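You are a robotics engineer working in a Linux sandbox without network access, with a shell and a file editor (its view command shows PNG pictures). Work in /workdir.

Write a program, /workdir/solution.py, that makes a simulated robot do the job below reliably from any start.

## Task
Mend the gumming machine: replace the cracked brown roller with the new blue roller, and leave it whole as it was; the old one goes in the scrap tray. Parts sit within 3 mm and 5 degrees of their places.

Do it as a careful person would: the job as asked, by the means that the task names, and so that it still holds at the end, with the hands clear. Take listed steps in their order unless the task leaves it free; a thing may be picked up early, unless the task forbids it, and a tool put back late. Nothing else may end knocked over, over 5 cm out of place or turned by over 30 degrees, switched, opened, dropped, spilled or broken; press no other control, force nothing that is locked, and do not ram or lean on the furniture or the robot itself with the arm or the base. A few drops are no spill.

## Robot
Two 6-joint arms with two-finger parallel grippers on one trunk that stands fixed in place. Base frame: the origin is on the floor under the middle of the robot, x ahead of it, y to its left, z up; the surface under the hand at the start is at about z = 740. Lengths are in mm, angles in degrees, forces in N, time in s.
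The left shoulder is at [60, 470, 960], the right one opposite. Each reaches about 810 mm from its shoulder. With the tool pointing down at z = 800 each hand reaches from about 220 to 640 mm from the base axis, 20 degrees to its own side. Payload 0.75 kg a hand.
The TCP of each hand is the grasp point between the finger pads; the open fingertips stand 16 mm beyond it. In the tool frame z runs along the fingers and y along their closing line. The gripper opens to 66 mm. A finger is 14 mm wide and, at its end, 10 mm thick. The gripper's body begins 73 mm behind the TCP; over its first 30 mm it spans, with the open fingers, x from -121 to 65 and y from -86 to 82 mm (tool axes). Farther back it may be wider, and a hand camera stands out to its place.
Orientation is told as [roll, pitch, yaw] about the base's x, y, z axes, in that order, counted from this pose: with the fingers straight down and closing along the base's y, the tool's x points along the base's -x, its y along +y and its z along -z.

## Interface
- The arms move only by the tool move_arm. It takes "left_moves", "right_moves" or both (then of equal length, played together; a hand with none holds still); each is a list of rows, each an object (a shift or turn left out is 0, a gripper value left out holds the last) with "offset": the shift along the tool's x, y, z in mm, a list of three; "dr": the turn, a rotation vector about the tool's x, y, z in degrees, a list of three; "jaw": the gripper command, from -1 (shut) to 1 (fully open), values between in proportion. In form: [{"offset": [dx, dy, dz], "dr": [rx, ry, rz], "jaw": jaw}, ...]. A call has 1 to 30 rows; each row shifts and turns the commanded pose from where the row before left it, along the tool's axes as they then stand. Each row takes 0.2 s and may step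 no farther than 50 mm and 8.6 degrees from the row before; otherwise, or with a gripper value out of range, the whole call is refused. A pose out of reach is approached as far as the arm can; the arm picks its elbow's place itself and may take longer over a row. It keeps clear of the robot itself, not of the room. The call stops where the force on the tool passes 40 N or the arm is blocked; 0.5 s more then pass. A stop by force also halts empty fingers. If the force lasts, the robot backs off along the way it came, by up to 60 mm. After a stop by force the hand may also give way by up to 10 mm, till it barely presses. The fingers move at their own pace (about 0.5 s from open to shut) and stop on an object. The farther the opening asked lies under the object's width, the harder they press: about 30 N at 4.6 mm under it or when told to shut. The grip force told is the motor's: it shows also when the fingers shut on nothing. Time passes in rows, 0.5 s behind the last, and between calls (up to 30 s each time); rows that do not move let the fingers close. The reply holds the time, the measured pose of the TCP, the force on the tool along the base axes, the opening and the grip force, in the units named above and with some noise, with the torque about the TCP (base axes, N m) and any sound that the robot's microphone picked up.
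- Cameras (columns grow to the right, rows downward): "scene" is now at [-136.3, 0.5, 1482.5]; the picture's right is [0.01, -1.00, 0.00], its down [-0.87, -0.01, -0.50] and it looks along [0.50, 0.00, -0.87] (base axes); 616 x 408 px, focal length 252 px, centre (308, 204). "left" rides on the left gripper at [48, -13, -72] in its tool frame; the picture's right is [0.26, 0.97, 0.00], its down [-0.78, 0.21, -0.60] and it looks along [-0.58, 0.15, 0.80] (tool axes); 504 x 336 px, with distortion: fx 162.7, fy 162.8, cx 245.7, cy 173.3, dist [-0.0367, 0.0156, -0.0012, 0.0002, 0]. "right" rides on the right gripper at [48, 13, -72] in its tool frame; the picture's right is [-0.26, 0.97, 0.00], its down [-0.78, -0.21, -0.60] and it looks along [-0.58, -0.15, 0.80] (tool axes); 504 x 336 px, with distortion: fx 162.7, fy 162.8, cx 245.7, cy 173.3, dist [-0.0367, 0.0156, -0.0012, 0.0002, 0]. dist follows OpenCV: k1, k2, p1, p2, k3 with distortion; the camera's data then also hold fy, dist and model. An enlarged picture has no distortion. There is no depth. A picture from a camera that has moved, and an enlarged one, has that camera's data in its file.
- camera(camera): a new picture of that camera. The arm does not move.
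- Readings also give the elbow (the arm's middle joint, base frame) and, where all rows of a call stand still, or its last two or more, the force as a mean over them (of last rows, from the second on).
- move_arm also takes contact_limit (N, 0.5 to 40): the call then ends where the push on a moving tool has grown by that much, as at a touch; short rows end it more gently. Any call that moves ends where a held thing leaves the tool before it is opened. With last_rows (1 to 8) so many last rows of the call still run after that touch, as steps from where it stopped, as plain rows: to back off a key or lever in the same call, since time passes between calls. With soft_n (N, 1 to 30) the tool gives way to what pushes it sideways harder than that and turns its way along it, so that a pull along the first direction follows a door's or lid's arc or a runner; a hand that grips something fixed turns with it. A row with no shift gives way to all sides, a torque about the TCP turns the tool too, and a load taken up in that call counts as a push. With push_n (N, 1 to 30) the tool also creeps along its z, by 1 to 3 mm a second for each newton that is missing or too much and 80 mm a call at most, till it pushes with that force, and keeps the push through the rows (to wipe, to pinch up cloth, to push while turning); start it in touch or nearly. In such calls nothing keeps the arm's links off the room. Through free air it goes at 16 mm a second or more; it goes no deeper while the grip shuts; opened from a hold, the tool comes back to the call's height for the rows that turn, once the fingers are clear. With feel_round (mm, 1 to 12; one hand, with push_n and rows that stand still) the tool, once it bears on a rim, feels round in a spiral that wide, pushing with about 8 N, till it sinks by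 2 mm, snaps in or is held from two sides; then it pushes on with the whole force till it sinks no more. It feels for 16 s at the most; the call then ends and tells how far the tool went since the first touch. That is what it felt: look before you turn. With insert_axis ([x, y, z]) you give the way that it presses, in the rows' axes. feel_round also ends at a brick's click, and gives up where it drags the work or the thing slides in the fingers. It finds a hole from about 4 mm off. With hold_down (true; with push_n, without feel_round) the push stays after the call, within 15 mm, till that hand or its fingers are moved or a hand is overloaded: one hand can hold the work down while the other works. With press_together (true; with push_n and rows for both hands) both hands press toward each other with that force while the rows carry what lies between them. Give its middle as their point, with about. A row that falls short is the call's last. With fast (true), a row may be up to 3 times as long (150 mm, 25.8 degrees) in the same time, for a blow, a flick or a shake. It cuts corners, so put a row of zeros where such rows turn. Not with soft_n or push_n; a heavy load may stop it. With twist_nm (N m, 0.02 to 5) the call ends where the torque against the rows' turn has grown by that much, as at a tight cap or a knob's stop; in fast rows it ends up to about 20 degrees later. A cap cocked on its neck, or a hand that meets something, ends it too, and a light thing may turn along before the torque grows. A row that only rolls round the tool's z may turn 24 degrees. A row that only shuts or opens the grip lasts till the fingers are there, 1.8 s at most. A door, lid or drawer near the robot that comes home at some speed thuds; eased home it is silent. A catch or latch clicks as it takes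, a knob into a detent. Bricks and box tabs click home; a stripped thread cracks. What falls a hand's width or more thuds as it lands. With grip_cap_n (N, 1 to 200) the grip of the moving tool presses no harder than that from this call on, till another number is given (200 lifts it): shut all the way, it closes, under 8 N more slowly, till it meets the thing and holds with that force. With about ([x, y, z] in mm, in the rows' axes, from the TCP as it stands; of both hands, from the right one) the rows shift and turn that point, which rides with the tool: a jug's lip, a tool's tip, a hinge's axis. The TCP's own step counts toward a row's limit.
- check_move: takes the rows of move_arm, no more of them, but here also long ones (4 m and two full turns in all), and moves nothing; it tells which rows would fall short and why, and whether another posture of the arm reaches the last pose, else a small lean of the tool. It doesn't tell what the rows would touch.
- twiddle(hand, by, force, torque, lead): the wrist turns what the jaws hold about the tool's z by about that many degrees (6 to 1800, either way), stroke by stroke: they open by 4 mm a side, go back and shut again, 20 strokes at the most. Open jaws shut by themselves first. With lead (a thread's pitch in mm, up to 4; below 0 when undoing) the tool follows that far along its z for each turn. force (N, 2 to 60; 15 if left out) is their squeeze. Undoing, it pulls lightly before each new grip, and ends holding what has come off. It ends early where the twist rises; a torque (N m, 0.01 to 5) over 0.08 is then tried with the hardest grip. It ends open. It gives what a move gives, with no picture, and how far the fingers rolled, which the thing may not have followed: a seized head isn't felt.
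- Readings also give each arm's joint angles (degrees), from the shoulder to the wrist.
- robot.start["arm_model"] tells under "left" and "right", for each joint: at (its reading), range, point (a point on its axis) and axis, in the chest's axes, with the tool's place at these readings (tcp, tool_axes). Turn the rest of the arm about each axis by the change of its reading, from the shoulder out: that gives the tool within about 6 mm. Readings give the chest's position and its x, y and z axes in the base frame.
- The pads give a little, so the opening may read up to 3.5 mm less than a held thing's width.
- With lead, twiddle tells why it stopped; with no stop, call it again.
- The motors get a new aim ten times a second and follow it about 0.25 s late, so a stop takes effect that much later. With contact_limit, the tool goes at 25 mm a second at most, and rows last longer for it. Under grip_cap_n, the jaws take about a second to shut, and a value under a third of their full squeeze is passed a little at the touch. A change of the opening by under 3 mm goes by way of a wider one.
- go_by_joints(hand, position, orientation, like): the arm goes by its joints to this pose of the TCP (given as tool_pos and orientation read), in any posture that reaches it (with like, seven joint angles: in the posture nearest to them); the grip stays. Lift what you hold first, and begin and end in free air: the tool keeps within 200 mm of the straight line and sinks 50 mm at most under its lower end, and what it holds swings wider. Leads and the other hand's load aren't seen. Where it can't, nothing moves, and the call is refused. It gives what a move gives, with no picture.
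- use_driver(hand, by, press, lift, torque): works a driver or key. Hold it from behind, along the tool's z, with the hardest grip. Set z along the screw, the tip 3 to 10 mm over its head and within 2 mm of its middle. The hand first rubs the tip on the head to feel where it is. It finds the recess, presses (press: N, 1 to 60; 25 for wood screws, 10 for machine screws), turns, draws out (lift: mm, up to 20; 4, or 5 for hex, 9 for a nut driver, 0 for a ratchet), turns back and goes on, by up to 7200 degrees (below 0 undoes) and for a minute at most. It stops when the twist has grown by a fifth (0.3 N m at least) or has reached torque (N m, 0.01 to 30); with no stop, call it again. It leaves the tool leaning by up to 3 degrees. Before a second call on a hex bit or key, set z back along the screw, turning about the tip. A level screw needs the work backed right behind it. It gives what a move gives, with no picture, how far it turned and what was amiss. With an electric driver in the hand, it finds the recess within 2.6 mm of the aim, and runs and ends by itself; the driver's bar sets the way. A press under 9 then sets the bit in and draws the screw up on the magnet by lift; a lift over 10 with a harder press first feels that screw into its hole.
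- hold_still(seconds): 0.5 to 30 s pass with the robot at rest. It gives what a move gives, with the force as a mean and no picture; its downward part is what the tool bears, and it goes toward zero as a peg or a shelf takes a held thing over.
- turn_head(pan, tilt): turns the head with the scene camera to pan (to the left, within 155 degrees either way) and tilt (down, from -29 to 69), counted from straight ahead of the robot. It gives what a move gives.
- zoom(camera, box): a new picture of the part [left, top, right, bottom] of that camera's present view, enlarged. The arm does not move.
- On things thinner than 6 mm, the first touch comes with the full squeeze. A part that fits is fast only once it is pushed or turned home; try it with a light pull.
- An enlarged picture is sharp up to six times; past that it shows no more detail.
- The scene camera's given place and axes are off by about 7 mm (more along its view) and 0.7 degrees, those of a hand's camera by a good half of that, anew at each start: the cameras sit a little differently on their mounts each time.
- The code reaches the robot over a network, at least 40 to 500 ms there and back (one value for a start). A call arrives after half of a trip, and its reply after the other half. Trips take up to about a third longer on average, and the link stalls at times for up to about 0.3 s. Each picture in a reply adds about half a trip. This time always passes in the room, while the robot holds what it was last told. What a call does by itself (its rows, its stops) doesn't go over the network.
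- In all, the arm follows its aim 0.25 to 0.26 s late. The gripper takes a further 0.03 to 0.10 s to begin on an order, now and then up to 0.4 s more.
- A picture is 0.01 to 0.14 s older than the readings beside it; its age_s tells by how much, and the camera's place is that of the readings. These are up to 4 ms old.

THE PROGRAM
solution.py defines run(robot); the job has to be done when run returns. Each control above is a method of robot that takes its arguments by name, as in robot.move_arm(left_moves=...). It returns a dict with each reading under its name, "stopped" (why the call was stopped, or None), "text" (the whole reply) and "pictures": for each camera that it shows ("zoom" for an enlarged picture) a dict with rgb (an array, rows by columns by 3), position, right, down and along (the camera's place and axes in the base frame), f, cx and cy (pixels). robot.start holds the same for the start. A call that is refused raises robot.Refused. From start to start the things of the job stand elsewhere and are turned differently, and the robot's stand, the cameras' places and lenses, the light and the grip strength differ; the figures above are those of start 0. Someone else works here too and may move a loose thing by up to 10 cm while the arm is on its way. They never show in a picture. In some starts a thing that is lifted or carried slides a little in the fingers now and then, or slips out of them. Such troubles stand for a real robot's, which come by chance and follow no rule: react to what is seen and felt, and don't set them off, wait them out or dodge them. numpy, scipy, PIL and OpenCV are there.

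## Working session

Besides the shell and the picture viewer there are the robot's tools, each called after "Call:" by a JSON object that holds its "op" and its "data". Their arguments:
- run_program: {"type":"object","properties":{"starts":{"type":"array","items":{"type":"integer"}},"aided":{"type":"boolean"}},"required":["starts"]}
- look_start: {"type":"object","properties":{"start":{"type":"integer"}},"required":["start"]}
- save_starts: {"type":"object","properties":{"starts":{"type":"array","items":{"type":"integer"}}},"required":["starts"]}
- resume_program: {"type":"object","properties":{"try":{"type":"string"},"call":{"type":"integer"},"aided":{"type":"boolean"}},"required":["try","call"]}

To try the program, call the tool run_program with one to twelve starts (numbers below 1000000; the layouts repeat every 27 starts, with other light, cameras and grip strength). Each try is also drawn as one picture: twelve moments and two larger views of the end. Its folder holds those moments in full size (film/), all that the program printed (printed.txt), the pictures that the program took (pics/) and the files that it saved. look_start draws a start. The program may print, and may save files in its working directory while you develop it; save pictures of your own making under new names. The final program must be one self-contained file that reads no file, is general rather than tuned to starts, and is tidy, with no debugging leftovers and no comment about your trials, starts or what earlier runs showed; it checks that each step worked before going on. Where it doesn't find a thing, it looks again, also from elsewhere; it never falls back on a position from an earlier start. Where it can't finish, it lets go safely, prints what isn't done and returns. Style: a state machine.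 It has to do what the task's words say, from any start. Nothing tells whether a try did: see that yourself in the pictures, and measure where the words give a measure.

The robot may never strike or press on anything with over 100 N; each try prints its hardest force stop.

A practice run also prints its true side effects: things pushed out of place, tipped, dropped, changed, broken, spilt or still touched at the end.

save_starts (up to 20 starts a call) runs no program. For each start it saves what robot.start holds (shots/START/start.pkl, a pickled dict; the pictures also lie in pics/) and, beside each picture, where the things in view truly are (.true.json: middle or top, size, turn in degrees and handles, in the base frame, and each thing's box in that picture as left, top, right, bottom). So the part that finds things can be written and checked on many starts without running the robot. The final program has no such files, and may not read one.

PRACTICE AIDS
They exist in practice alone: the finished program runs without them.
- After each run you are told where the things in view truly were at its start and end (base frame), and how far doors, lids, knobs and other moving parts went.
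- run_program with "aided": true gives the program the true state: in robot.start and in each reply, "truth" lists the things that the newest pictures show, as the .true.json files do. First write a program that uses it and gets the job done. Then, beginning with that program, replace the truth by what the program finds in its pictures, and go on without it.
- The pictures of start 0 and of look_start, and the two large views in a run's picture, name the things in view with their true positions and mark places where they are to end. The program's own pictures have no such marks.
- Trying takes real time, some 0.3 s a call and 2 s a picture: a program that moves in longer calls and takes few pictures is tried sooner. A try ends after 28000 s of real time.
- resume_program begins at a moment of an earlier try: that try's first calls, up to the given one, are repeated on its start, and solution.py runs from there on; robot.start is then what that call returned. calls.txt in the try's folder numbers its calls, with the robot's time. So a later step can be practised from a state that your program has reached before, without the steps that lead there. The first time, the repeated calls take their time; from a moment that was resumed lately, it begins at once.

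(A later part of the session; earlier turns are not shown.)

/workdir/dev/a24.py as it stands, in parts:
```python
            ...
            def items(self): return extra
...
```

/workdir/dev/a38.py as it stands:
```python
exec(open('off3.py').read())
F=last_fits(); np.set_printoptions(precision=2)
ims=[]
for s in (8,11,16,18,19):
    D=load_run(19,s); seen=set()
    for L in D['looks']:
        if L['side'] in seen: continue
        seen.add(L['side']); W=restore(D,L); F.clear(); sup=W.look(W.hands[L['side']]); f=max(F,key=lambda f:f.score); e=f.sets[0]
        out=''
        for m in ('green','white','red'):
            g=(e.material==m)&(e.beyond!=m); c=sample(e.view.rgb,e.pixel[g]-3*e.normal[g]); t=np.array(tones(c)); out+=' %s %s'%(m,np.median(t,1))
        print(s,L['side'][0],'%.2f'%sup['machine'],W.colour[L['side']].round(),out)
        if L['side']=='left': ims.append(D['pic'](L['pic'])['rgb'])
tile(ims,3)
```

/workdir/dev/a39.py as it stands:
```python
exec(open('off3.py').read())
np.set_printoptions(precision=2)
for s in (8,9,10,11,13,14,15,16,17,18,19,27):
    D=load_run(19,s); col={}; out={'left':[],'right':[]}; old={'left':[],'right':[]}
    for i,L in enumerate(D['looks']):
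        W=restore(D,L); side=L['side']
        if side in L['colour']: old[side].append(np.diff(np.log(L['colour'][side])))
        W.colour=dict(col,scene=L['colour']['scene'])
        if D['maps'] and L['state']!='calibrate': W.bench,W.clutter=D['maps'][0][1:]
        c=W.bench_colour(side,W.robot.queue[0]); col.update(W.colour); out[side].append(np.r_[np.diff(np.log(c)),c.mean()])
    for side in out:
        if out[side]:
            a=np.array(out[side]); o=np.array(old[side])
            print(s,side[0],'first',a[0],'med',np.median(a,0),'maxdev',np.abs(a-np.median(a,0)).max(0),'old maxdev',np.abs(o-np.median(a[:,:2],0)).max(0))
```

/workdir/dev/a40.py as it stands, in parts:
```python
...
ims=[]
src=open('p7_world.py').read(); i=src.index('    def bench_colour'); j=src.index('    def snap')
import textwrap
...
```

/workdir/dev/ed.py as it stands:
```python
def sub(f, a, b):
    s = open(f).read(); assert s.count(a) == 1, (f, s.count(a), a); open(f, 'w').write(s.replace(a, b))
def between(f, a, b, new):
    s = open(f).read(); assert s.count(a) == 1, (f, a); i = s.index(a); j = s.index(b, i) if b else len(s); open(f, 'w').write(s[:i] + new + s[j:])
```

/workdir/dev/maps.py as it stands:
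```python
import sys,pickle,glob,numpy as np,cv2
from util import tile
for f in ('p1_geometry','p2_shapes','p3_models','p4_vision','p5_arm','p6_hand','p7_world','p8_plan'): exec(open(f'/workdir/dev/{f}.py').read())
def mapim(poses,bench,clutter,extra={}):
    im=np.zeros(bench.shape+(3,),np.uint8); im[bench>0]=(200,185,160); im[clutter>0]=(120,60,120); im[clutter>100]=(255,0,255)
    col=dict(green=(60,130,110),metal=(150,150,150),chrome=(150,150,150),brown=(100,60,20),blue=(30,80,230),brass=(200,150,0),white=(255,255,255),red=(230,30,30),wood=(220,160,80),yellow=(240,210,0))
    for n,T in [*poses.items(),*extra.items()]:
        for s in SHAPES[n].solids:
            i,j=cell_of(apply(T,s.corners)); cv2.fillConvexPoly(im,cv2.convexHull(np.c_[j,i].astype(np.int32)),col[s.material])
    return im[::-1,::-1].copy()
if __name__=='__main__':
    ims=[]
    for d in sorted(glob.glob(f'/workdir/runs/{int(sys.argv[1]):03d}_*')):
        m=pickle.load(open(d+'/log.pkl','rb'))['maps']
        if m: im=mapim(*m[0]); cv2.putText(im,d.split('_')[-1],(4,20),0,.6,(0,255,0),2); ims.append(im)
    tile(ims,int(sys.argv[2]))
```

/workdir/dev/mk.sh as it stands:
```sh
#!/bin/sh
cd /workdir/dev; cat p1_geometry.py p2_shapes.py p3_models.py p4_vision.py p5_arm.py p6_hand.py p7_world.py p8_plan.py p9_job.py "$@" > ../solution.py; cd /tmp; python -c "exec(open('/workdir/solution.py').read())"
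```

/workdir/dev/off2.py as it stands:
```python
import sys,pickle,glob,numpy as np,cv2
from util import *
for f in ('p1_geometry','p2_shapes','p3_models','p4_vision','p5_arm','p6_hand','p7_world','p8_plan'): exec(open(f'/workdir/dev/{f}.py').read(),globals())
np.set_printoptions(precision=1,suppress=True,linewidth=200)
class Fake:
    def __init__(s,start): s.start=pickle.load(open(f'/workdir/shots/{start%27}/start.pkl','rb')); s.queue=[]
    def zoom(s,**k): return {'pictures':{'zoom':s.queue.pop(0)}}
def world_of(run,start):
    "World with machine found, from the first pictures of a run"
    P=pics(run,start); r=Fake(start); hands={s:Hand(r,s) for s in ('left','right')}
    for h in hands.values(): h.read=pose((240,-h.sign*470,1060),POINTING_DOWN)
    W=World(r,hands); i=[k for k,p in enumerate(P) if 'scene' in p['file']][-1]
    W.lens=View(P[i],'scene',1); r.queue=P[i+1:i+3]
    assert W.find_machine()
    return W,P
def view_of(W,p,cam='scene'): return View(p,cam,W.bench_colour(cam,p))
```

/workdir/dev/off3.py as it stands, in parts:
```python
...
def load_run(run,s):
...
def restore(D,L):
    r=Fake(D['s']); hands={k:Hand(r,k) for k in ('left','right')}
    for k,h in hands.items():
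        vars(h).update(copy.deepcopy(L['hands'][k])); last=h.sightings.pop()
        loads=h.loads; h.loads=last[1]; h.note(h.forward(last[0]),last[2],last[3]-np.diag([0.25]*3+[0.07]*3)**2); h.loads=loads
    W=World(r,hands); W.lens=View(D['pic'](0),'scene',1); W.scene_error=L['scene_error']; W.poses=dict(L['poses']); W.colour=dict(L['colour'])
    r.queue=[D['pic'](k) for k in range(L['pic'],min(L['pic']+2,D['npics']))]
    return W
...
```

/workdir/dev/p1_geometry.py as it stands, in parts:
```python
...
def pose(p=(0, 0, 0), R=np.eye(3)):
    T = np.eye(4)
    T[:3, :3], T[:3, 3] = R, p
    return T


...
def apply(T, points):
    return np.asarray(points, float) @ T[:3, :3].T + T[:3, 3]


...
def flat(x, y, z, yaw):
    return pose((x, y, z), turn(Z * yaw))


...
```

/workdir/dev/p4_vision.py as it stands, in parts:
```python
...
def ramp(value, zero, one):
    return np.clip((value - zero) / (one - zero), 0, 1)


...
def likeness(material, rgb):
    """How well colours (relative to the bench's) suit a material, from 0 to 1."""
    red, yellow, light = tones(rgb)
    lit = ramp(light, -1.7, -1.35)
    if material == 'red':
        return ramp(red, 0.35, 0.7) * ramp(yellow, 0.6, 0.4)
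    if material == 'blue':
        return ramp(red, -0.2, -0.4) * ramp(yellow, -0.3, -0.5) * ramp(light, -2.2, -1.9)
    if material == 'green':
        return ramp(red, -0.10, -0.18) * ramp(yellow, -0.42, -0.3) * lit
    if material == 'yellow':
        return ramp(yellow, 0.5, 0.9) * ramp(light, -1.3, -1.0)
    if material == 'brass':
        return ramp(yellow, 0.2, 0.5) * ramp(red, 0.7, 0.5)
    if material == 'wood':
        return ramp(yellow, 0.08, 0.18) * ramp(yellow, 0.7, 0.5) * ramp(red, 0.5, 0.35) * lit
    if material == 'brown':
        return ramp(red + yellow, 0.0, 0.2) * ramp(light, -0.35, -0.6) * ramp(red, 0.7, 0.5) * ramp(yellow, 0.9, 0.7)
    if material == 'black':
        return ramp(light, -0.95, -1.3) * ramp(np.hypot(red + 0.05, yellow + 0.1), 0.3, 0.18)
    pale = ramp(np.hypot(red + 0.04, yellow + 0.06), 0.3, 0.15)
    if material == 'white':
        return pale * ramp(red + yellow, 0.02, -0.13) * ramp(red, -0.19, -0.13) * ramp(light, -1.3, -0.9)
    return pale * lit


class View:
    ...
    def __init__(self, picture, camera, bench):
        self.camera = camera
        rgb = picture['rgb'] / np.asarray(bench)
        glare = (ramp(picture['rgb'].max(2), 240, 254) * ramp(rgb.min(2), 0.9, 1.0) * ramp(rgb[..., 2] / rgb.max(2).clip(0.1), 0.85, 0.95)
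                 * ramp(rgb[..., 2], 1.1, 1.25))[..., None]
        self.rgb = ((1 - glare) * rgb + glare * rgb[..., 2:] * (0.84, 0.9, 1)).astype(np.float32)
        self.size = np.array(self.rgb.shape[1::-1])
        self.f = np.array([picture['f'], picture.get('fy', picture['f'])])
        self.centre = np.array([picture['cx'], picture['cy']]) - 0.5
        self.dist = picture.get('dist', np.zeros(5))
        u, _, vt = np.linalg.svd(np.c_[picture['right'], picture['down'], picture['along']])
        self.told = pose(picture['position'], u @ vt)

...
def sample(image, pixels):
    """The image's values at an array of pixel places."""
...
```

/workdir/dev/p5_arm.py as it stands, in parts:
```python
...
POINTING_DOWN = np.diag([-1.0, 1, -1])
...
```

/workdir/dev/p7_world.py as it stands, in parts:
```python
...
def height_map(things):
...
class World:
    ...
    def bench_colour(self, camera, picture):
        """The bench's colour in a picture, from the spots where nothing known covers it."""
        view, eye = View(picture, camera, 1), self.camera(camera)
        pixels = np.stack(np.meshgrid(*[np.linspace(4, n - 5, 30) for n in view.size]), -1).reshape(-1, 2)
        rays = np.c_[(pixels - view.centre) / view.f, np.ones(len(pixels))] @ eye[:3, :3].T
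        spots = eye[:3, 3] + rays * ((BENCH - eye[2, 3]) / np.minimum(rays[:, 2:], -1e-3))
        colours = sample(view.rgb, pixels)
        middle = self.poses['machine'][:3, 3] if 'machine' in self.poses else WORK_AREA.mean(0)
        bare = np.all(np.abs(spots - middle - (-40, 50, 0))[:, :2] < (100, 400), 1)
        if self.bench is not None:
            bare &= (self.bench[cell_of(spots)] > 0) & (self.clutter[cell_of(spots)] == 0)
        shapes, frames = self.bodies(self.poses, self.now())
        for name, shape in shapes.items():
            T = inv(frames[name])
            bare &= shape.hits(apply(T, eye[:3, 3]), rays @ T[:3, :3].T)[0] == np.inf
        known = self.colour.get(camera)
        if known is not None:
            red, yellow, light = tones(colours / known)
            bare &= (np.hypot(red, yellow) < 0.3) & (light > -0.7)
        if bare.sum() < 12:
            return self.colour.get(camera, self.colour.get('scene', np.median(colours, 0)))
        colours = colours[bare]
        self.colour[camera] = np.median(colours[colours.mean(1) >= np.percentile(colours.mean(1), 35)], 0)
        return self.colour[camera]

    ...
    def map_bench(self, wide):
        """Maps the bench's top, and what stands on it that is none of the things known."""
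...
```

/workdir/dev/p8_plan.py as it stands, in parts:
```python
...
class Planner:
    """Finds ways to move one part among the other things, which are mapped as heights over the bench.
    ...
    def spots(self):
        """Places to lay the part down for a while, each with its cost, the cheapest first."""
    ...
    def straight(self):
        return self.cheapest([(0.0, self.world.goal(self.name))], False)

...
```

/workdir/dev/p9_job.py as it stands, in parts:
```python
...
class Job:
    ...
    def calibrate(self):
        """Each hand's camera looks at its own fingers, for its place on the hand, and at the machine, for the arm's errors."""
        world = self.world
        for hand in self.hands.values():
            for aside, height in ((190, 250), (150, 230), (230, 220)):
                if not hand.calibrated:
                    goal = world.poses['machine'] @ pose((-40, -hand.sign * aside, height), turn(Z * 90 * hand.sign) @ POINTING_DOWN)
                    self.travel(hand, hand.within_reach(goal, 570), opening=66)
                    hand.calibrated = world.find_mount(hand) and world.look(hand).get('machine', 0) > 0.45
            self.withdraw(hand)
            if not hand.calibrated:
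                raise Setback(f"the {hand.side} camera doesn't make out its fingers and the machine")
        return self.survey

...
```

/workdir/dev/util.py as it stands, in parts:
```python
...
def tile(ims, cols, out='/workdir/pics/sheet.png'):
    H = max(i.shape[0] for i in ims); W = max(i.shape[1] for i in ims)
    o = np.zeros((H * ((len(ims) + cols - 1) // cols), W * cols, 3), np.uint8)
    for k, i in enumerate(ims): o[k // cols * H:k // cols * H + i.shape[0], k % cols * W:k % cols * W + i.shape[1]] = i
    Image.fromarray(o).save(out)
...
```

View /workdir/pics/sheet.png

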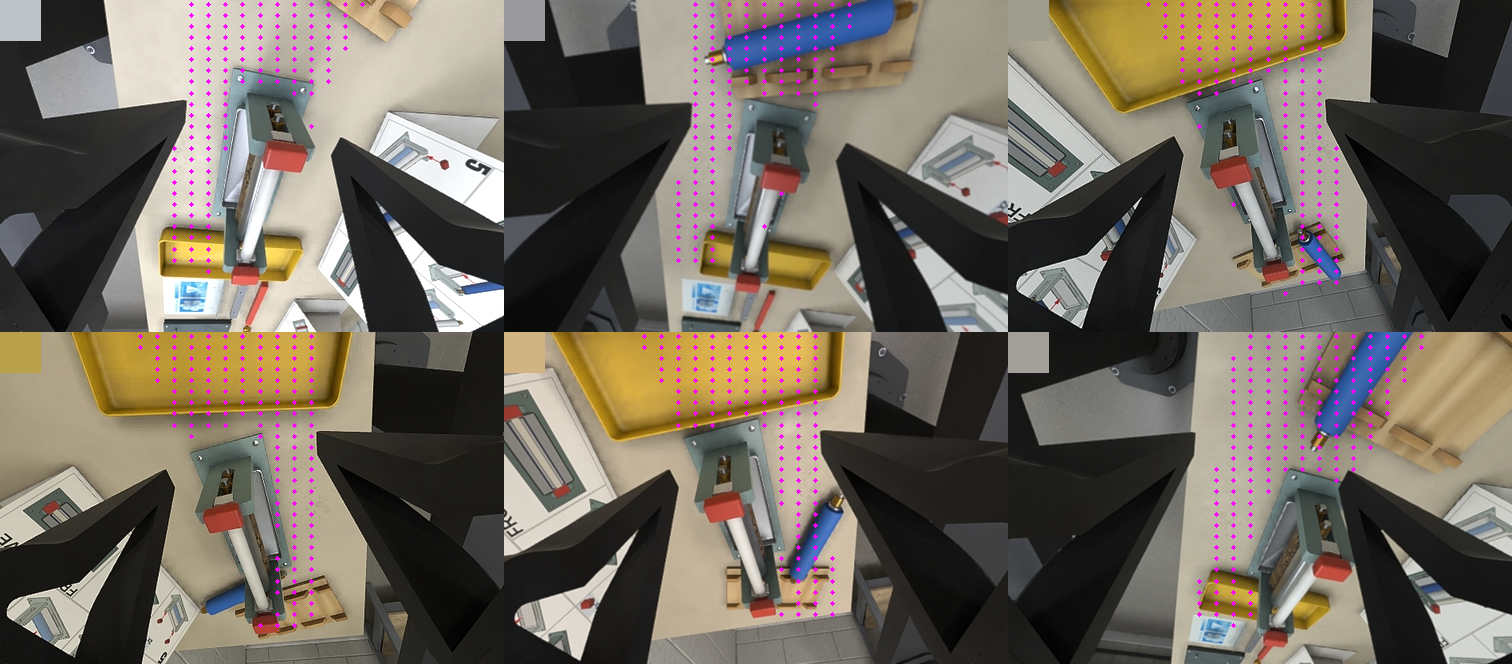

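```bash
cd /workdir/dev; python - <<'EOF'
from ed import *
sub('p7_world.py',"""        bare = np.all(np.abs(spots - middle - (-40, 50, 0))[:, :2] < (100, 400), 1)
""","""        bare = np.all(np.abs(spots - middle - (-15, 50, 0))[:, :2] < (135, 400), 1)
""")
sub('p7_world.py',"colours = sample(view.rgb, pixels)","colours = sample(picture['rgb'].astype(np.float32), pixels)")
sub('p7_world.py',"""        known = self.colour.get(camera)
""","""        known = self.colour.get(camera, self.colour.get('scene'))
""")
sub('p7_world.py',"return self.colour.get(camera, self.colour.get('scene', np.median(colours, 0)))","return np.median(colours, 0) if known is None else known")
sub('p4_vision.py',"""        glare = (ramp(picture['rgb'].max(2), 240, 254) * ramp(rgb.min(2), 0.9, 1.0) * ramp(rgb[..., 2] / rgb.max(2).clip(0.1), 0.85, 0.95)
                 * ramp(rgb[..., 2], 1.1, 1.25))[..., None]
""","""        blue = rgb[..., 2]
        glare = (ramp(rgb.min(2), 0.9, 1.0) * ramp(blue / rgb.max(2).clip(0.1), 0.85, 0.95) * ramp(blue, 1.1, 1.25))[..., None]
""")
EOF
python a39.py; python a38.py
```

```text
8 l first [ -0.07  -0.09 170.46] med [ -0.07  -0.1  163.52] maxdev [ 0.01  0.02 26.09] old maxdev [0.02 0.02]
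8 r first [ -0.05  -0.12 158.68] med [ -0.05  -0.12 162.95] maxdev [ 0.01  0.01 35.23] old maxdev [0.01 0.03]
9 l first [ -0.09  -0.1  190.48] med [ -0.08  -0.11 185.97] maxdev [ 0.01  0.02 17.86] old maxdev [0.02 0.03]
9 r first [ -0.07  -0.11 206.63] med [ -0.07  -0.11 199.48] maxdev [ 0.01  0.03 39.71] old maxdev [0.03 0.02]
10 l first [ -0.09  -0.16 178.2 ] med [ -0.08  -0.15 167.52] maxdev [ 0.01  0.02 40.53] old maxdev [0.01 0.02]
10 r first [ -0.1   -0.16 201.23] med [ -0.1   -0.17 192.13] maxdev [ 0.01  0.03 38.03] old maxdev [0.01 0.03]
11 l first [ -0.07  -0.12 193.78] med [ -0.08  -0.12 193.78] maxdev [ 0.02  0.04 66.42] old maxdev [0.02 0.04]
11 r first [ -0.08  -0.11 231.31] med [ -0.09  -0.13 201.77] maxdev [ 0.03  0.02 30.24] old maxdev [0.03 0.02]
13 l first [ -0.09  -0.2  169.02] med [ -0.08  -0.2  167.85] maxdev [ 0.02  0.02 14.01] old maxdev [0.01 0.02]
13 r first [ -0.05  -0.16 154.7 ] med [ -0.05  -0.16 149.07] maxdev [ 0.01  0.03 21.1 ] old maxdev [0.01 0.02]
14 l first [ -0.06  -0.16 156.27] med [ -0.06  -0.17 146.75] maxdev [ 0.01  0.03 21.01] old maxdev [0.01 0.03]
14 r first [ -0.07  -0.18 155.49] med [ -0.07  -0.17 152.08] maxdev [ 0.02  0.05 30.73] old maxdev [0.02 0.05]
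15 l first [ -0.14  -0.17 160.91] med [ -0.14  -0.17 160.91] maxdev [0. 0. 0.] old maxdev [0.02 0.02]
15 r first [ -0.09  -0.14 180.97] med [ -0.08  -0.14 182.43] maxdev [ 0.01  0.03 52.78] old maxdev [0.05 0.03]
16 l first [ -0.03  -0.07 209.71] med [ -0.03  -0.07 205.21] maxdev [ 0.01  0.01 14.14] old maxdev [0.05 0.08]
17 l first [ -0.09  -0.19 160.69] med [ -0.09  -0.19 167.18] maxdev [ 0.01  0.03 26.21] old maxdev [0.01 0.04]
17 r first [ -0.15  -0.24 171.46] med [ -0.15  -0.24 155.29] maxdev [ 0.01  0.04 36.74] old maxdev [0.01 0.04]
18 l first [ -0.03  -0.08 164.13] med [ -0.03  -0.08 164.49] maxdev [ 0.01  0.01 20.06] old maxdev [0.03 0.11]
18 r first [ -0.04  -0.12 152.95] med [ -0.04  -0.12 158.41] maxdev [0.01 0.   5.47] old maxdev [0.05 0.03]
19 l first [ -0.04  -0.11 145.94] med [ -0.03  -0.09 159.39] maxdev [ 0.01  0.03 20.2 ] old maxdev [0.03 0.06]
19 r first [ -0.03  -0.09 162.51] med [ -0.03  -0.09 157.38] maxdev [ 0.01  0.03 39.92] old maxdev [0.04 0.1 ]
27 l first [ -0.06  -0.12 164.96] med [ -0.04  -0.1  167.49] maxdev [ 0.03  0.03 20.1 ] old maxdev [0.02 0.04]
27 r first [ -0.09  -0.17 189.97] med [ -0.09  -0.17 186.77] maxdev [ 0.02  0.04 51.69] old maxdev [0.03 0.04]
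8 l 0.73 [184. 171. 157.]  green [-0.17 -0.08 -0.47] white [-0.05 -0.08 -0.02] red [ 0.73  0.04 -0.68]
8 r 0.68 [170. 162. 144.]  green [-0.17 -0.1  -0.4 ] white [-0.05 -0.09 -0.07] red [ 0.82  0.09 -0.56]
11 l 0.53 [210. 196. 175.]  green [-0.14 -0.09 -0.26] white [-0.03 -0.08 -0.02] red [ 0.75  0.07 -0.82]
11 r 0.59 [252. 233. 208.]  green [-0.14 -0.08 -0.33] white [-0.03 -0.08  0.04] red [ 0.79  0.08 -0.75]
16 l 0.69 [219. 212. 198.]  green [-0.16 -0.1  -0.24] white [-0.04 -0.09  0.01] red [ 0.73  0.05 -0.74]
18 l 0.67 [174. 169. 156.]  green [-0.17 -0.08 -0.51] white [-0.04 -0.07 -0.11] red [ 0.75  0.04 -0.71]
18 r 0.71 [162. 157. 139.]  green [-0.18 -0.09 -0.51] white [-0.04 -0.08 -0.07] red [ 0.85  0.1  -0.66]
19 l 0.76 [155. 149. 134.]  green [-0.18 -0.1  -0.28] white [-0.05 -0.1   0.02] red [ 0.77  0.05 -0.74]
19 r 0.72 [171. 165. 151.]  green [-0.19 -0.09 -0.49] white [-0.05 -0.08 -0.11] red [ 0.83  0.1  -0.77]
```

```bash
cd /workdir/dev; python - <<'EOF'
from ed import *
sub('p4_vision.py',"ramp(red, -0.10, -0.18)","ramp(red, -0.085, -0.16)")
sub('p9_job.py',"get('machine', 0) > 0.45","get('machine', 0) > 0.38")
EOF
grep -nE "left cap|LIFT|GRASP|STOP" ../runs/019_start9/log.txt | cut -c1-200 | tail -42; awk '$1>=459' ../runs/019_start9/log.txt | cut -c1-200 | head -60
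```

```text
309:244 GRASP ('blue roller', 'left')
314:251 LIFT ('blue roller', 'left')
320:257 STOP stopped in row 8 (left hand): the held thing left the tool; the commanded pose is now the measured one
330:264   fit [95] left cap sc 0.58 lef0.67/11 x [-0.  0. -0.] err[-0.6 -0.5  0.  -0.4] 0.2s
335:264   pose left cap [-97.6 167.5  12. ] 0.3 err[-0.6 -0.5  0.  -0.4]
353:274   fit [104] left cap sc 0.59 lef0.69/11 x [-0.  0. -0.] err[-0.6 -0.5  0.  -0.4] 0.1s
355:274 GRASP ('blue roller', 'left')
372:293 LIFT ('blue roller', 'left')
424:345   fit [116] left cap sc 0.59 lef0.69/11 x [ 0. -0.  0.] err[-0.6 -0.6  0.  -0.4] 0.2s
429:345   pose left cap [-97.6 167.4  12. ] 0.3 err[-0.6 -0.6  0.  -0.4]
444:353   fit [124] left cap sc 0.59 lef0.69/11 x [ 0.1 -0.   0. ] err[-0.5 -0.6  0.  -0.4] 0.1s
446:353 GRASP ('steel roller', 'right')
450:359 LIFT ('steel roller', 'right')
497:407   fit [135] left cap sc 0.59 lef0.69/11 x [-0. -0. -0.] err[-0.6 -0.6  0.  -0.4] 0.3s
502:407   pose left cap [-97.6 167.4  12. ] 0.3 err[-0.6 -0.6  0.  -0.4]
516:415   fit [142] left cap sc 0.59 lef0.69/11 x [ 0.1  0.  -0. ] err[-0.5 -0.6  0.  -0.4] 0.1s
518:415 GRASP ('pipe', 'right')
522:421 LIFT ('pipe', 'right')
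558:459   fit [152] left cap sc 0.59 lef0.69/11 x [ 0.  0. -0.] err[-0.6 -0.6  0.  -0.4] 0.2s
563:459   pose left cap [-97.6 167.4  12. ] 0.3 err[-0.6 -0.6  0.  -0.4]
569:459  move left cap left cost 0.3 take [-97.6 165.6  30.2 -89.7   0.1  -8. ] put [  0.  103.1 152.2 -90.3  -0.   -8. ] 0.1s
570:459 REACH ('left cap', 'left')
572:463   fit [155] left cap sc 0.67 lef0.91/39 mac0.54/153 ste0.47/4 pip0.76/7 res0.90/60 blu0.60/5 x [ 0.5 -0.1  0.  -0.1  0.1  0.2  0.5 -0.4 -0.2 -0.2] err[-0.1 -1.  -0.2 -0.6] 0.9s
573:465   fit [156] left cap sc 0.46 lef0.00/48 mac0.54/119 res0.88/33 blu0.65/4 x [-0.4  0.3 -0.5  0.2  1.1 -0.4  0.   0.   0.   0. ] err[ 58.9 -42.   -0.2   0.4] 0.7s
574:465   fit [157] left cap sc 0.46 lef0.00/48 mac0.55/116 res0.83/33 blu0.46/4 x [ 0.2  0.1 -1.2  0.2  1.1 -0.1  0.   0.   0.   0. ] err[ 58.9 -42.   -0.2   0.4] 0.7s
575:465   fit [158] left cap sc 0.43 lef0.00/47 mac0.47/112 res0.89/34 blu0.62/4 x [-0.8  0.4 -0.1  0.2  0.4 -0.5  0.   0.   0.   0. ] err[ 58.9 -42.   -0.2   0.4] 0.8s
576:465   fit [159] left cap sc 0.45 lef0.00/47 mac0.51/112 res0.89/34 blu0.57/4 x [-0.2  0.2  0.2 -0.1  0.7 -0.2  0.   0.   0.   0. ] err[ 58.9 -42.   -0.2   0.4] 0.7s
577:465 SETBACK the left cap isn't where it was
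578:465 RECOVER ('left cap', 'left')
582:473   fit [162] left cap sc 0.69 lef0.71/53 x [-6.4  0.3 -0.2] err[-0.4  0.5  0.   0. ] 0.2s
583:473   fit [163] left cap sc 0.26 lef0.27/58 x [-1.1 -4.2 -0.4] err[5.  4.4 0.  0.3] 0.2s
584:473   fit [164] left cap sc 0.50 lef0.51/78 x [-1.5 -2.1  0.4] err[ 4.5  2.2  0.  -0.1] 0.2s
585:473   fit [165] left cap sc 0.27 lef0.28/66 x [-6.4  0.3  0.2] err[-0.4  0.4  0.   0.3] 0.2s
586:473   fit [166] left cap sc 0.69 lef0.71/53 x [-6.4  0.3 -0.2] err[-0.4  0.5  0.   0. ] 0.2s
587:473   fit [167] left cap sc 0.26 lef0.27/58 x [-1.1 -4.2 -0.4] err[5.  4.4 0.  0.3] 0.2s
588:473   fit [168] left cap sc 0.50 lef0.51/78 x [-1.5 -2.1  0.4] err[ 4.5  2.2  0.  -0.1] 0.2s
589:473   fit [169] left cap sc 0.27 lef0.27/66 x [-6.4  0.3  0.2] err[-0.4  0.4  0.   0.3] 0.2s
598:473   pose left cap [-156.4  209.5   12. ] -0.2 err[-0.4  0.5  0.   0. ]
600:473 SETBACK no way is free to go on with the left cap
605:477   fit [173] left cap sc 0.57 lef0.66/12 x [-0.2  0.1  0. ] err[-0.5  0.6  0.   0.1] 0.2s
614:477   pose left cap [-156.5  209.6   12. ] -0.2 err[-0.5  0.6  0.   0.1]
616:477 SETBACK no way is free to go on with the left cap
459   fit [150] tray sc 0.78 tra0.81/56 x [-0.  0. -0.]  0.3s
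459   fit [151] rest sc 0.67 res0.68/163 x [-0.  0.  0.]  0.4s
459   fit [152] left cap sc 0.59 lef0.69/11 x [ 0.  0. -0.] err[-0.6 -0.6  0.  -0.4] 0.2s
459   fit [153] right cap sc 0.70 rig0.80/13 x [-0.  0. -0.] err[-1.6 -0.9  0.  -0.6] 0.2s
459   pose brown roller [  63.6 -232.6   22. ] -107.5 err[-0.4 -0.6  0.  -0.2]
459   pose steel roller [-0.   0.5 79. ] -0.3 err[-0.  -0.5  1.   0. ]
459   pose pipe [ -0.    0.3 113. ] -0.3 err[-0.   0.3  0.   0. ]
459   pose left cap [-97.6 167.4  12. ] 0.3 err[-0.6 -0.6  0.  -0.4]
459   pose right cap [  -1.6 -343.9   12. ] -0.8 err[-1.6 -0.9  0.  -0.6]
459   pose tray [  66.  -245.3    0. ] 72.7 
459   pose rest [ -6.5 281.5   0. ] -18.3 
459   pose blue roller [ 0.  -0.7 46. ] 179.7 err[0.  0.3 0.  0. ]
459 CHOOSE 
459  move left cap left cost 0.3 take [-97.6 165.6  30.2 -89.7   0.1  -8. ] put [  0.  103.1 152.2 -90.3  -0.   -8. ] 0.1s
459 REACH ('left cap', 'left')
461   fit [154] machine sc 0.63 mac0.59/175 ste0.54/15 pip0.59/34 res0.88/54 blu0.41/10 x [ 0.7 -0.5 -0.9 -0.8 -0.3  0.3]  1.0s
463   fit [155] left cap sc 0.67 lef0.91/39 mac0.54/153 ste0.47/4 pip0.76/7 res0.90/60 blu0.60/5 x [ 0.5 -0.1  0.  -0.1  0.1  0.2  0.5 -0.4 -0.2 -0.2] err[-0.1 -1.  -0.2 -0.6] 0.9s
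465   fit [156] left cap sc 0.46 lef0.00/48 mac0.54/119 res0.88/33 blu0.65/4 x [-0.4  0.3 -0.5  0.2  1.1 -0.4  0.   0.   0.   0. ] err[ 58.9 -42.   -0.2   0.4] 0.7s
465   fit [157] left cap sc 0.46 lef0.00/48 mac0.55/116 res0.83/33 blu0.46/4 x [ 0.2  0.1 -1.2  0.2  1.1 -0.1  0.   0.   0.   0. ] err[ 58.9 -42.   -0.2   0.4] 0.7s
465   fit [158] left cap sc 0.43 lef0.00/47 mac0.47/112 res0.89/34 blu0.62/4 x [-0.8  0.4 -0.1  0.2  0.4 -0.5  0.   0.   0.   0. ] err[ 58.9 -42.   -0.2   0.4] 0.8s
465   fit [159] left cap sc 0.45 lef0.00/47 mac0.51/112 res0.89/34 blu0.57/4 x [-0.2  0.2  0.2 -0.1  0.7 -0.2  0.   0.   0.   0. ] err[ 58.9 -42.   -0.2   0.4] 0.7s
465 SETBACK the left cap isn't where it was
465 RECOVER ('left cap', 'left')
469 SURVEY 
472   fit [160] tray sc 0.78 tra0.81/56 x [-0.  0.  0.]  0.3s
472   fit [161] rest sc 0.64 res0.65/163 x [-0. -0.  0.] err[ -0.5  -0.5 -10.   -0. ] 0.4s
473   fit [162] left cap sc 0.69 lef0.71/53 x [-6.4  0.3 -0.2] err[-0.4  0.5  0.   0. ] 0.2s
473   fit [163] left cap sc 0.26 lef0.27/58 x [-1.1 -4.2 -0.4] err[5.  4.4 0.  0.3] 0.2s
473   fit [164] left cap sc 0.50 lef0.51/78 x [-1.5 -2.1  0.4] err[ 4.5  2.2  0.  -0.1] 0.2s
473   fit [165] left cap sc 0.27 lef0.28/66 x [-6.4  0.3  0.2] err[-0.4  0.4  0.   0.3] 0.2s
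473   fit [166] left cap sc 0.69 lef0.71/53 x [-6.4  0.3 -0.2] err[-0.4  0.5  0.   0. ] 0.2s
473   fit [167] left cap sc 0.26 lef0.27/58 x [-1.1 -4.2 -0.4] err[5.  4.4 0.  0.3] 0.2s
473   fit [168] left cap sc 0.50 lef0.51/78 x [-1.5 -2.1  0.4] err[ 4.5  2.2  0.  -0.1] 0.2s
473   fit [169] left cap sc 0.27 lef0.27/66 x [-6.4  0.3  0.2] err[-0.4  0.4  0.   0.3] 0.2s
473   fit [170] right cap sc 0.70 rig0.80/13 x [ 0. -0. -0.] err[-1.6 -0.9  0.  -0.6] 0.2s
473   pose brown roller [  63.6 -232.6   22. ] -107.5 err[-0.4 -0.6  0.  -0.2]
473   pose steel roller [-0.   0.5 79. ] -0.3 err[-0.  -0.5  1.   0. ]
473   pose pipe [ -0.    0.3 113. ] -0.3 err[-0.   0.3  0.   0. ]
473   pose right cap [  -1.6 -343.9   12. ] -0.9 err[-1.6 -0.9  0.  -0.6]
473   pose tray [  66.  -245.3    0. ] 72.8 
473   pose rest [ -6.5 281.5   0. ] -18.3 err[ -0.5  -0.5 -10.   -0. ]
473   pose blue roller [ 0. -1. 46.] 179.7 err[0. 0. 0. 0.]
473   pose left cap [-156.4  209.5   12. ] -0.2 err[-0.4  0.5  0.   0. ]
473 CHOOSE 
473 SETBACK no way is free to go on with the left cap
473 RECOVER 
475 SURVEY 
477   fit [171] tray sc 0.78 tra0.81/56 x [0. 0. 0.]  0.3s
477   fit [172] rest sc 0.66 res0.67/163 x [-0. -0. -0.] err[ -0.5  -0.5 -10.   -0.1] 0.4s
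477   fit [173] left cap sc 0.57 lef0.66/12 x [-0.2  0.1  0. ] err[-0.5  0.6  0.   0.1] 0.2s
477   fit [174] right cap sc 0.70 rig0.80/13 x [-0.  0. -0.] err[-1.6 -0.9  0.  -0.6] 0.2s
477   pose brown roller [  63.6 -232.6   22. ] -107.5 err[-0.4 -0.6  0.  -0.2]
477   pose steel roller [-0.   0.5 79. ] -0.3 err[-0.  -0.5  1.   0. ]
477   pose pipe [ -0.    0.3 113. ] -0.3 err[-0.   0.3  0.   0. ]
477   pose right cap [  -1.6 -343.9   12. ] -0.9 err[-1.6 -0.9  0.  -0.6]
477   pose tray [  66.  -245.3    0. ] 72.8 
477   pose rest [ -6.5 281.5   0. ] -18.3 err[ -0.5  -0.5 -10.   -0.1]
477   pose blue roller [ 0.  -0.7 46. ] 179.7 err[0.  0.3 0.  0. ]
477   pose left cap [-156.5  209.6   12. ] -0.2 err[-0.5  0.6  0.   0.1]
477 CHOOSE 
```

```bash
cd /workdir/dev; cat > off4.py <<'EOF'
exec(open('/workdir/dev/off3.py').read())
import re
def state_at(run,s,n):
    "world as it was at the survey that ended at call n"
    D=load_run(run,s); L=[L for L in D['looks'] if L['n']<=n][-1]; W=restore(D,L)
    for h in W.hands.values(): h.read=pose((240,-h.sign*470,1060),POINTING_DOWN); h.held=None
    W.bench,W.clutter=D['maps'][0][1],D['maps'][0][2].astype(np.float32)
    M=W.poses['machine']
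    for line in open(f'/workdir/runs/{run:03d}_start{s}/log.txt'):
        m=re.match(r'(\d+)   pose ([a-z ]+) \[(.*?)\] (\S+)',line)
        if m and int(m[1])==n: W.poses[m[2]]=flat(*apply(M,np.array(m[3].split(),float)),float(m[4]))
    k=sum(x[0] in('zoom','camera') for x in D['log'][:n])
    while D['pic'](k-1)['f']>420: k-=1
    D['k']=k-1; D['wide']=view_of(W,D['pic'](k-1)); return D,W
def show_map(W,H=None):
    H=np.maximum(W.clutter,height_map(W.poses.items())) if H is None else H
    im=np.zeros(H.shape+(3,),np.uint8); im[W.bench>0]=(90,80,60); im[H>0]=(60,160,60); im[W.clutter>0]=(200,60,60); im[W.clutter>100]=(255,150,150)
    return cv2.resize(im[::-1,::-1],None,fx=1.2,fy=1.2,interpolation=cv2.INTER_NEAREST)
EOF
cat > a41.py <<'EOF'
exec(open('off4.py').read())
ims=[]
for s,n,name in ((9,473,'left cap'),(15,308,'steel roller'),(18,122,'pipe')):
    D,W=state_at(19,s,n); W.map_bench(D['wide']); ims+=[D['pic'](D['k'])['rgb'],show_map(W)]
    P=Planner(W,name,{}); print(s,W.poses[name][:3,3],P.taking.min((1,2)),P.finishing.min(1),P.straight(),len(P.spots()))
tile(ims,2)
EOF
python a41.py
```

```text
9 [299.6 160.4 752. ] [0.2 1.3] [0.2 0.7] Move(cost=np.float64(1.1712779685732149), name='left cap', hand=<__main__.Hand object at 0x7f500a6cd400>, grip=array([[ 0. ,  1. , -0. , -0. ],
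       [ 1. , -0. , -0.1, -1.9],
       [-0.1,  0. , -1. , 18.2],
       [ 0. ,  0. ,  0. ,  1. ]]), taken=array([[1., 0., 0., 0.],
       [0., 1., 0., 0.],
       [0., 0., 1., 0.],
       [0., 0., 0., 1.]]), place=array([[  1. ,   0. ,   0. , 455.5],
       [ -0. ,   1. ,   0. ,  55.1],
       [  0. ,   0. ,   1. , 874. ],
       [  0. ,   0. ,   0. ,   1. ]])) 342Traceback (most recent call last):
  File "/workdir/dev/a41.py", line 4, in <module>
    D,W=state_at(19,s,n); W.map_bench(D['wide']); ims+=[D['pic'](D['k'])['rgb'],show_map(W)]
                          ~~~~~~~~~~~^^^^^^^^^^^
  File "<string>", line 355, in map_bench
Setback: the bench doesn't show
```

View /workdir/pics/sheet.png

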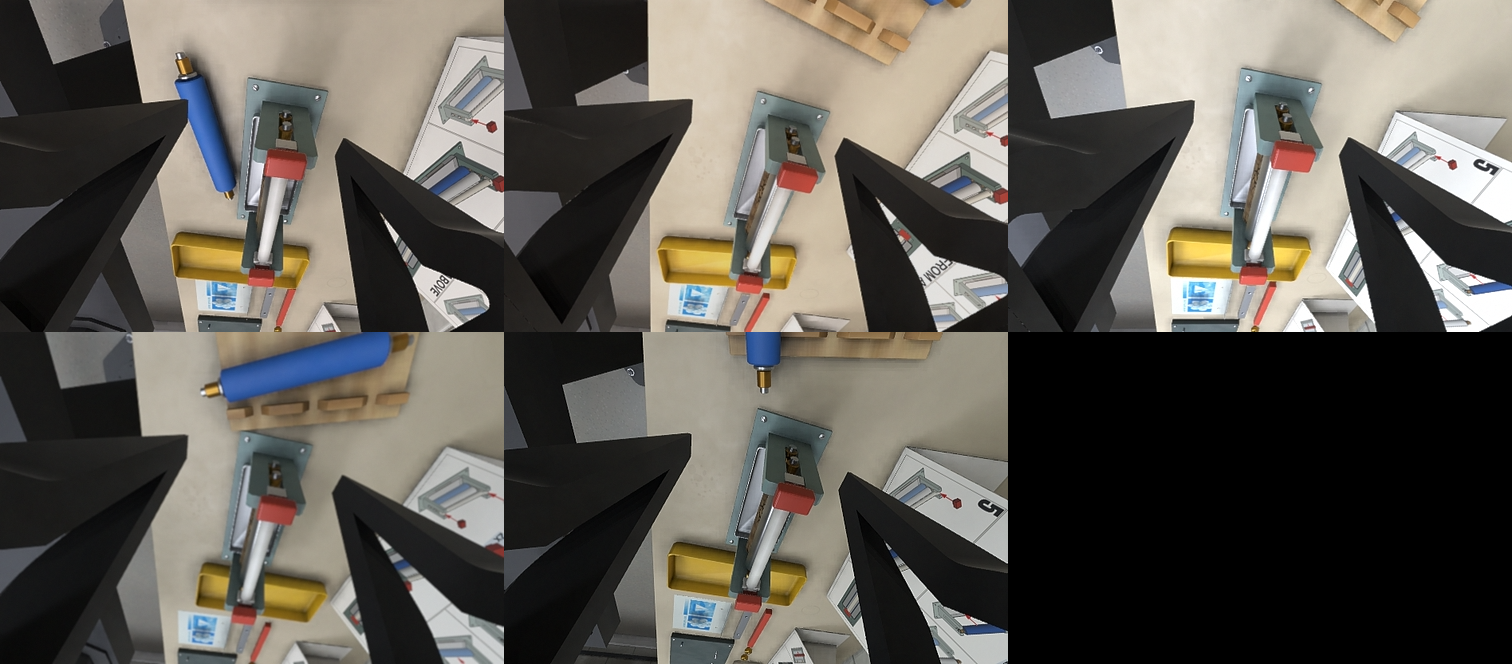

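```bash
cd /workdir/dev; python - <<'EOF'
from ed import *
sub('off4.py',"""    k=sum(x[0] in('zoom','camera') for x in D['log'][:n])
    while D['pic'](k-1)['f']>420: k-=1
""","""    Z_=[x for x in D['log'][:n] if x[0] in('zoom','camera')]; k=len(Z_)
    while Z_[k-1][1]['camera']!='scene' or Z_[k-1][1]['box'][2]-Z_[k-1][1]['box'][0]<300: k-=1
""")
EOF
sed -i 's/P.straight(),/bool(P.straight()),/' a41.py; python a41.py
```

```text
9 [299.6 160.4 752. ] [inf inf] [0.2 0.7] False 0
15 [316.1 151.8 755. ] [inf inf] [inf 1.6] False 2
18 [449.5 -13.8 837. ] [inf inf] [0.4 0.4] False 0
```

View /workdir/pics/sheet.png

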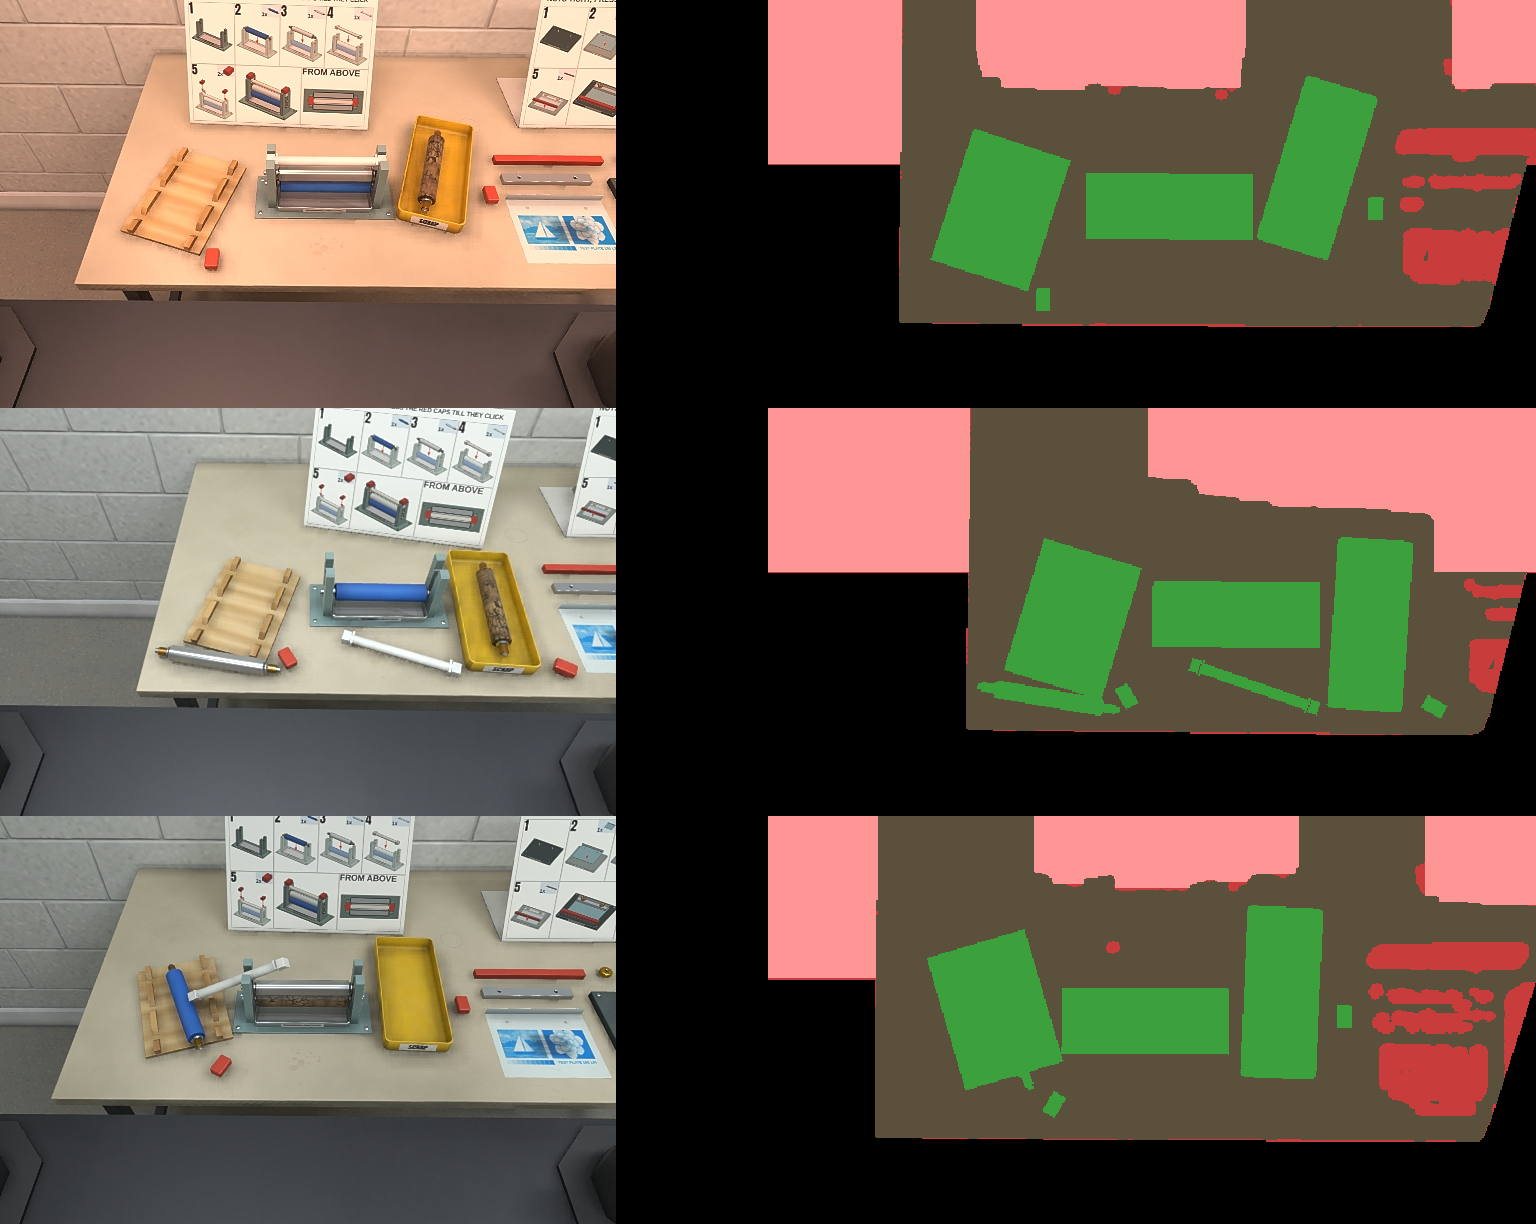

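```bash
cd /workdir/dev; cat a24.py; cat off.py | head -40; ls /workdir/shots | tr '\n' ' '
```

```text
exec(open('off2.py').read())
from maps import mapim
import time
def setup(run,s):
    W,P=world_of(run,s); t=truth(s); M=W.poses['machine']; c=np.array(t['steel roller']['centre'])-[0,0,79]
    z=[p for p in P if 'zoom' in p['file']]; wide=view_of(W,z[6])
    W.robot.queue=z[7:]
    W.poses['tray']=M@flat(*(np.array(t['scrap tray']['centre'])-c)[:2],0,t['scrap tray']['yaw'])
    W.poses['rest']=M@flat(*(np.array(t['roller rest']['centre'])-c)[:2],0,t['roller rest']['yaw']+90)
    b=t['new blue roller']; g=M@flat(*(np.array(b['centre'])-c),b['yaw']+90)
    W.confirm('blue roller',g,wide,(1,1,0.5,4,0,1),0.3)
    W.poses['blue roller']=W.borne('blue roller',W.camera('scene'))
    W.map_bench(wide); return W
def play(W,verbose=True):
    M=inv(W.poses['machine']); d=lambda T: np.r_[(M@T)[:3,3],yaw_of(T),np.degrees(np.arcsin((M@T)[2,:2]))].round().astype(int)
    extra=[]; out=[]; booked={}
    for k in range(16):
        name=W.next_part()
        if name is None: break
        over=sorted((o for o in PARTS if W.covers(o,name)),key=lambda o:W.poses[o][2,3])
        t=time.process_time(); m=plan(W,over[-1] if over else name,not over,booked)
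        if not m: out.append('FAIL %s'%(over[-1] if over else name)); break
        if verbose: print('  %-12s %-5s %4.1f'%(m.name,m.hand.side,m.cost),d(W.poses[m.name]@m.taken@m.grip),d(m.place@m.grip),'%.1fs'%(time.process_time()-t))
        out.append('%s%s:%.0f'%(m.name[:2],m.hand.side[0].upper(),m.cost))
        if not W.in_machine(m.name) or True: W.poses[m.name]=m.place
        if not W.in_machine(m.name): extra.append((m.name,m.place))
    return out,extra
if __name__=='__main__':
    ims=[]
    for a in sys.argv[2:]:
        run,s=map(int,a.split(':')); W=setup(run,s); p0=dict(W.poses); t=time.process_time(); out,extra=play(W,sys.argv[1]=='v'); print(s,' '.join(out),'%.0fs'%(time.process_time()-t),flush=True)
        class D(dict):
            def items(self): return extra
        im=mapim(p0,W.bench,W.clutter,D()); cv2.putText(im,str(s),(4,20),0,.6,(0,255,0),2); ims.append(im)
    tile(ims,3)
import sys,time,pickle; sys.path.insert(0,'/workdir/dev')
from util import *
for f in ('p1_geometry','p2_shapes','p3_models','p4_vision','p5_arm','bundle'): exec(open(f'/workdir/dev/{f}.py').read())
np.set_printoptions(precision=1,suppress=True,linewidth=170)
def bench(p,M,C=None):
    v=View(p,'c',1); g=np.array([(x,y,0) for x in range(-150,151,8) for y in range(-180,251,8) if abs(x)>62 or abs(y)>145])
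    px=v.pixels(apply(inv(v.told if C is None else C)@M,g)); c=sample(v.rgb,px[v.inside(px)]); c=c[c.mean(1)>110]
    return np.median(c,0) if len(c)>10 else np.array([200,185,165.])
def wire(im,v,C,T,shape,col=(0,255,0),up=1):
    for s in shape.solids:
        for a,b,r,n1,n2,cr in s.edges:
            p=(v.pixels(apply(inv(C)@T,np.array([a,b])))+.5)*up-.5
            if np.abs(p).max()<5000: cv2.line(im,tuple((p[0]*16).astype(int)),tuple((p[1]*16).astype(int)),col,1,cv2.LINE_AA,4)
0 1 10 11 12 13 14 15 16 17 18 19 2 3 4 5 6 7 8 9 
```

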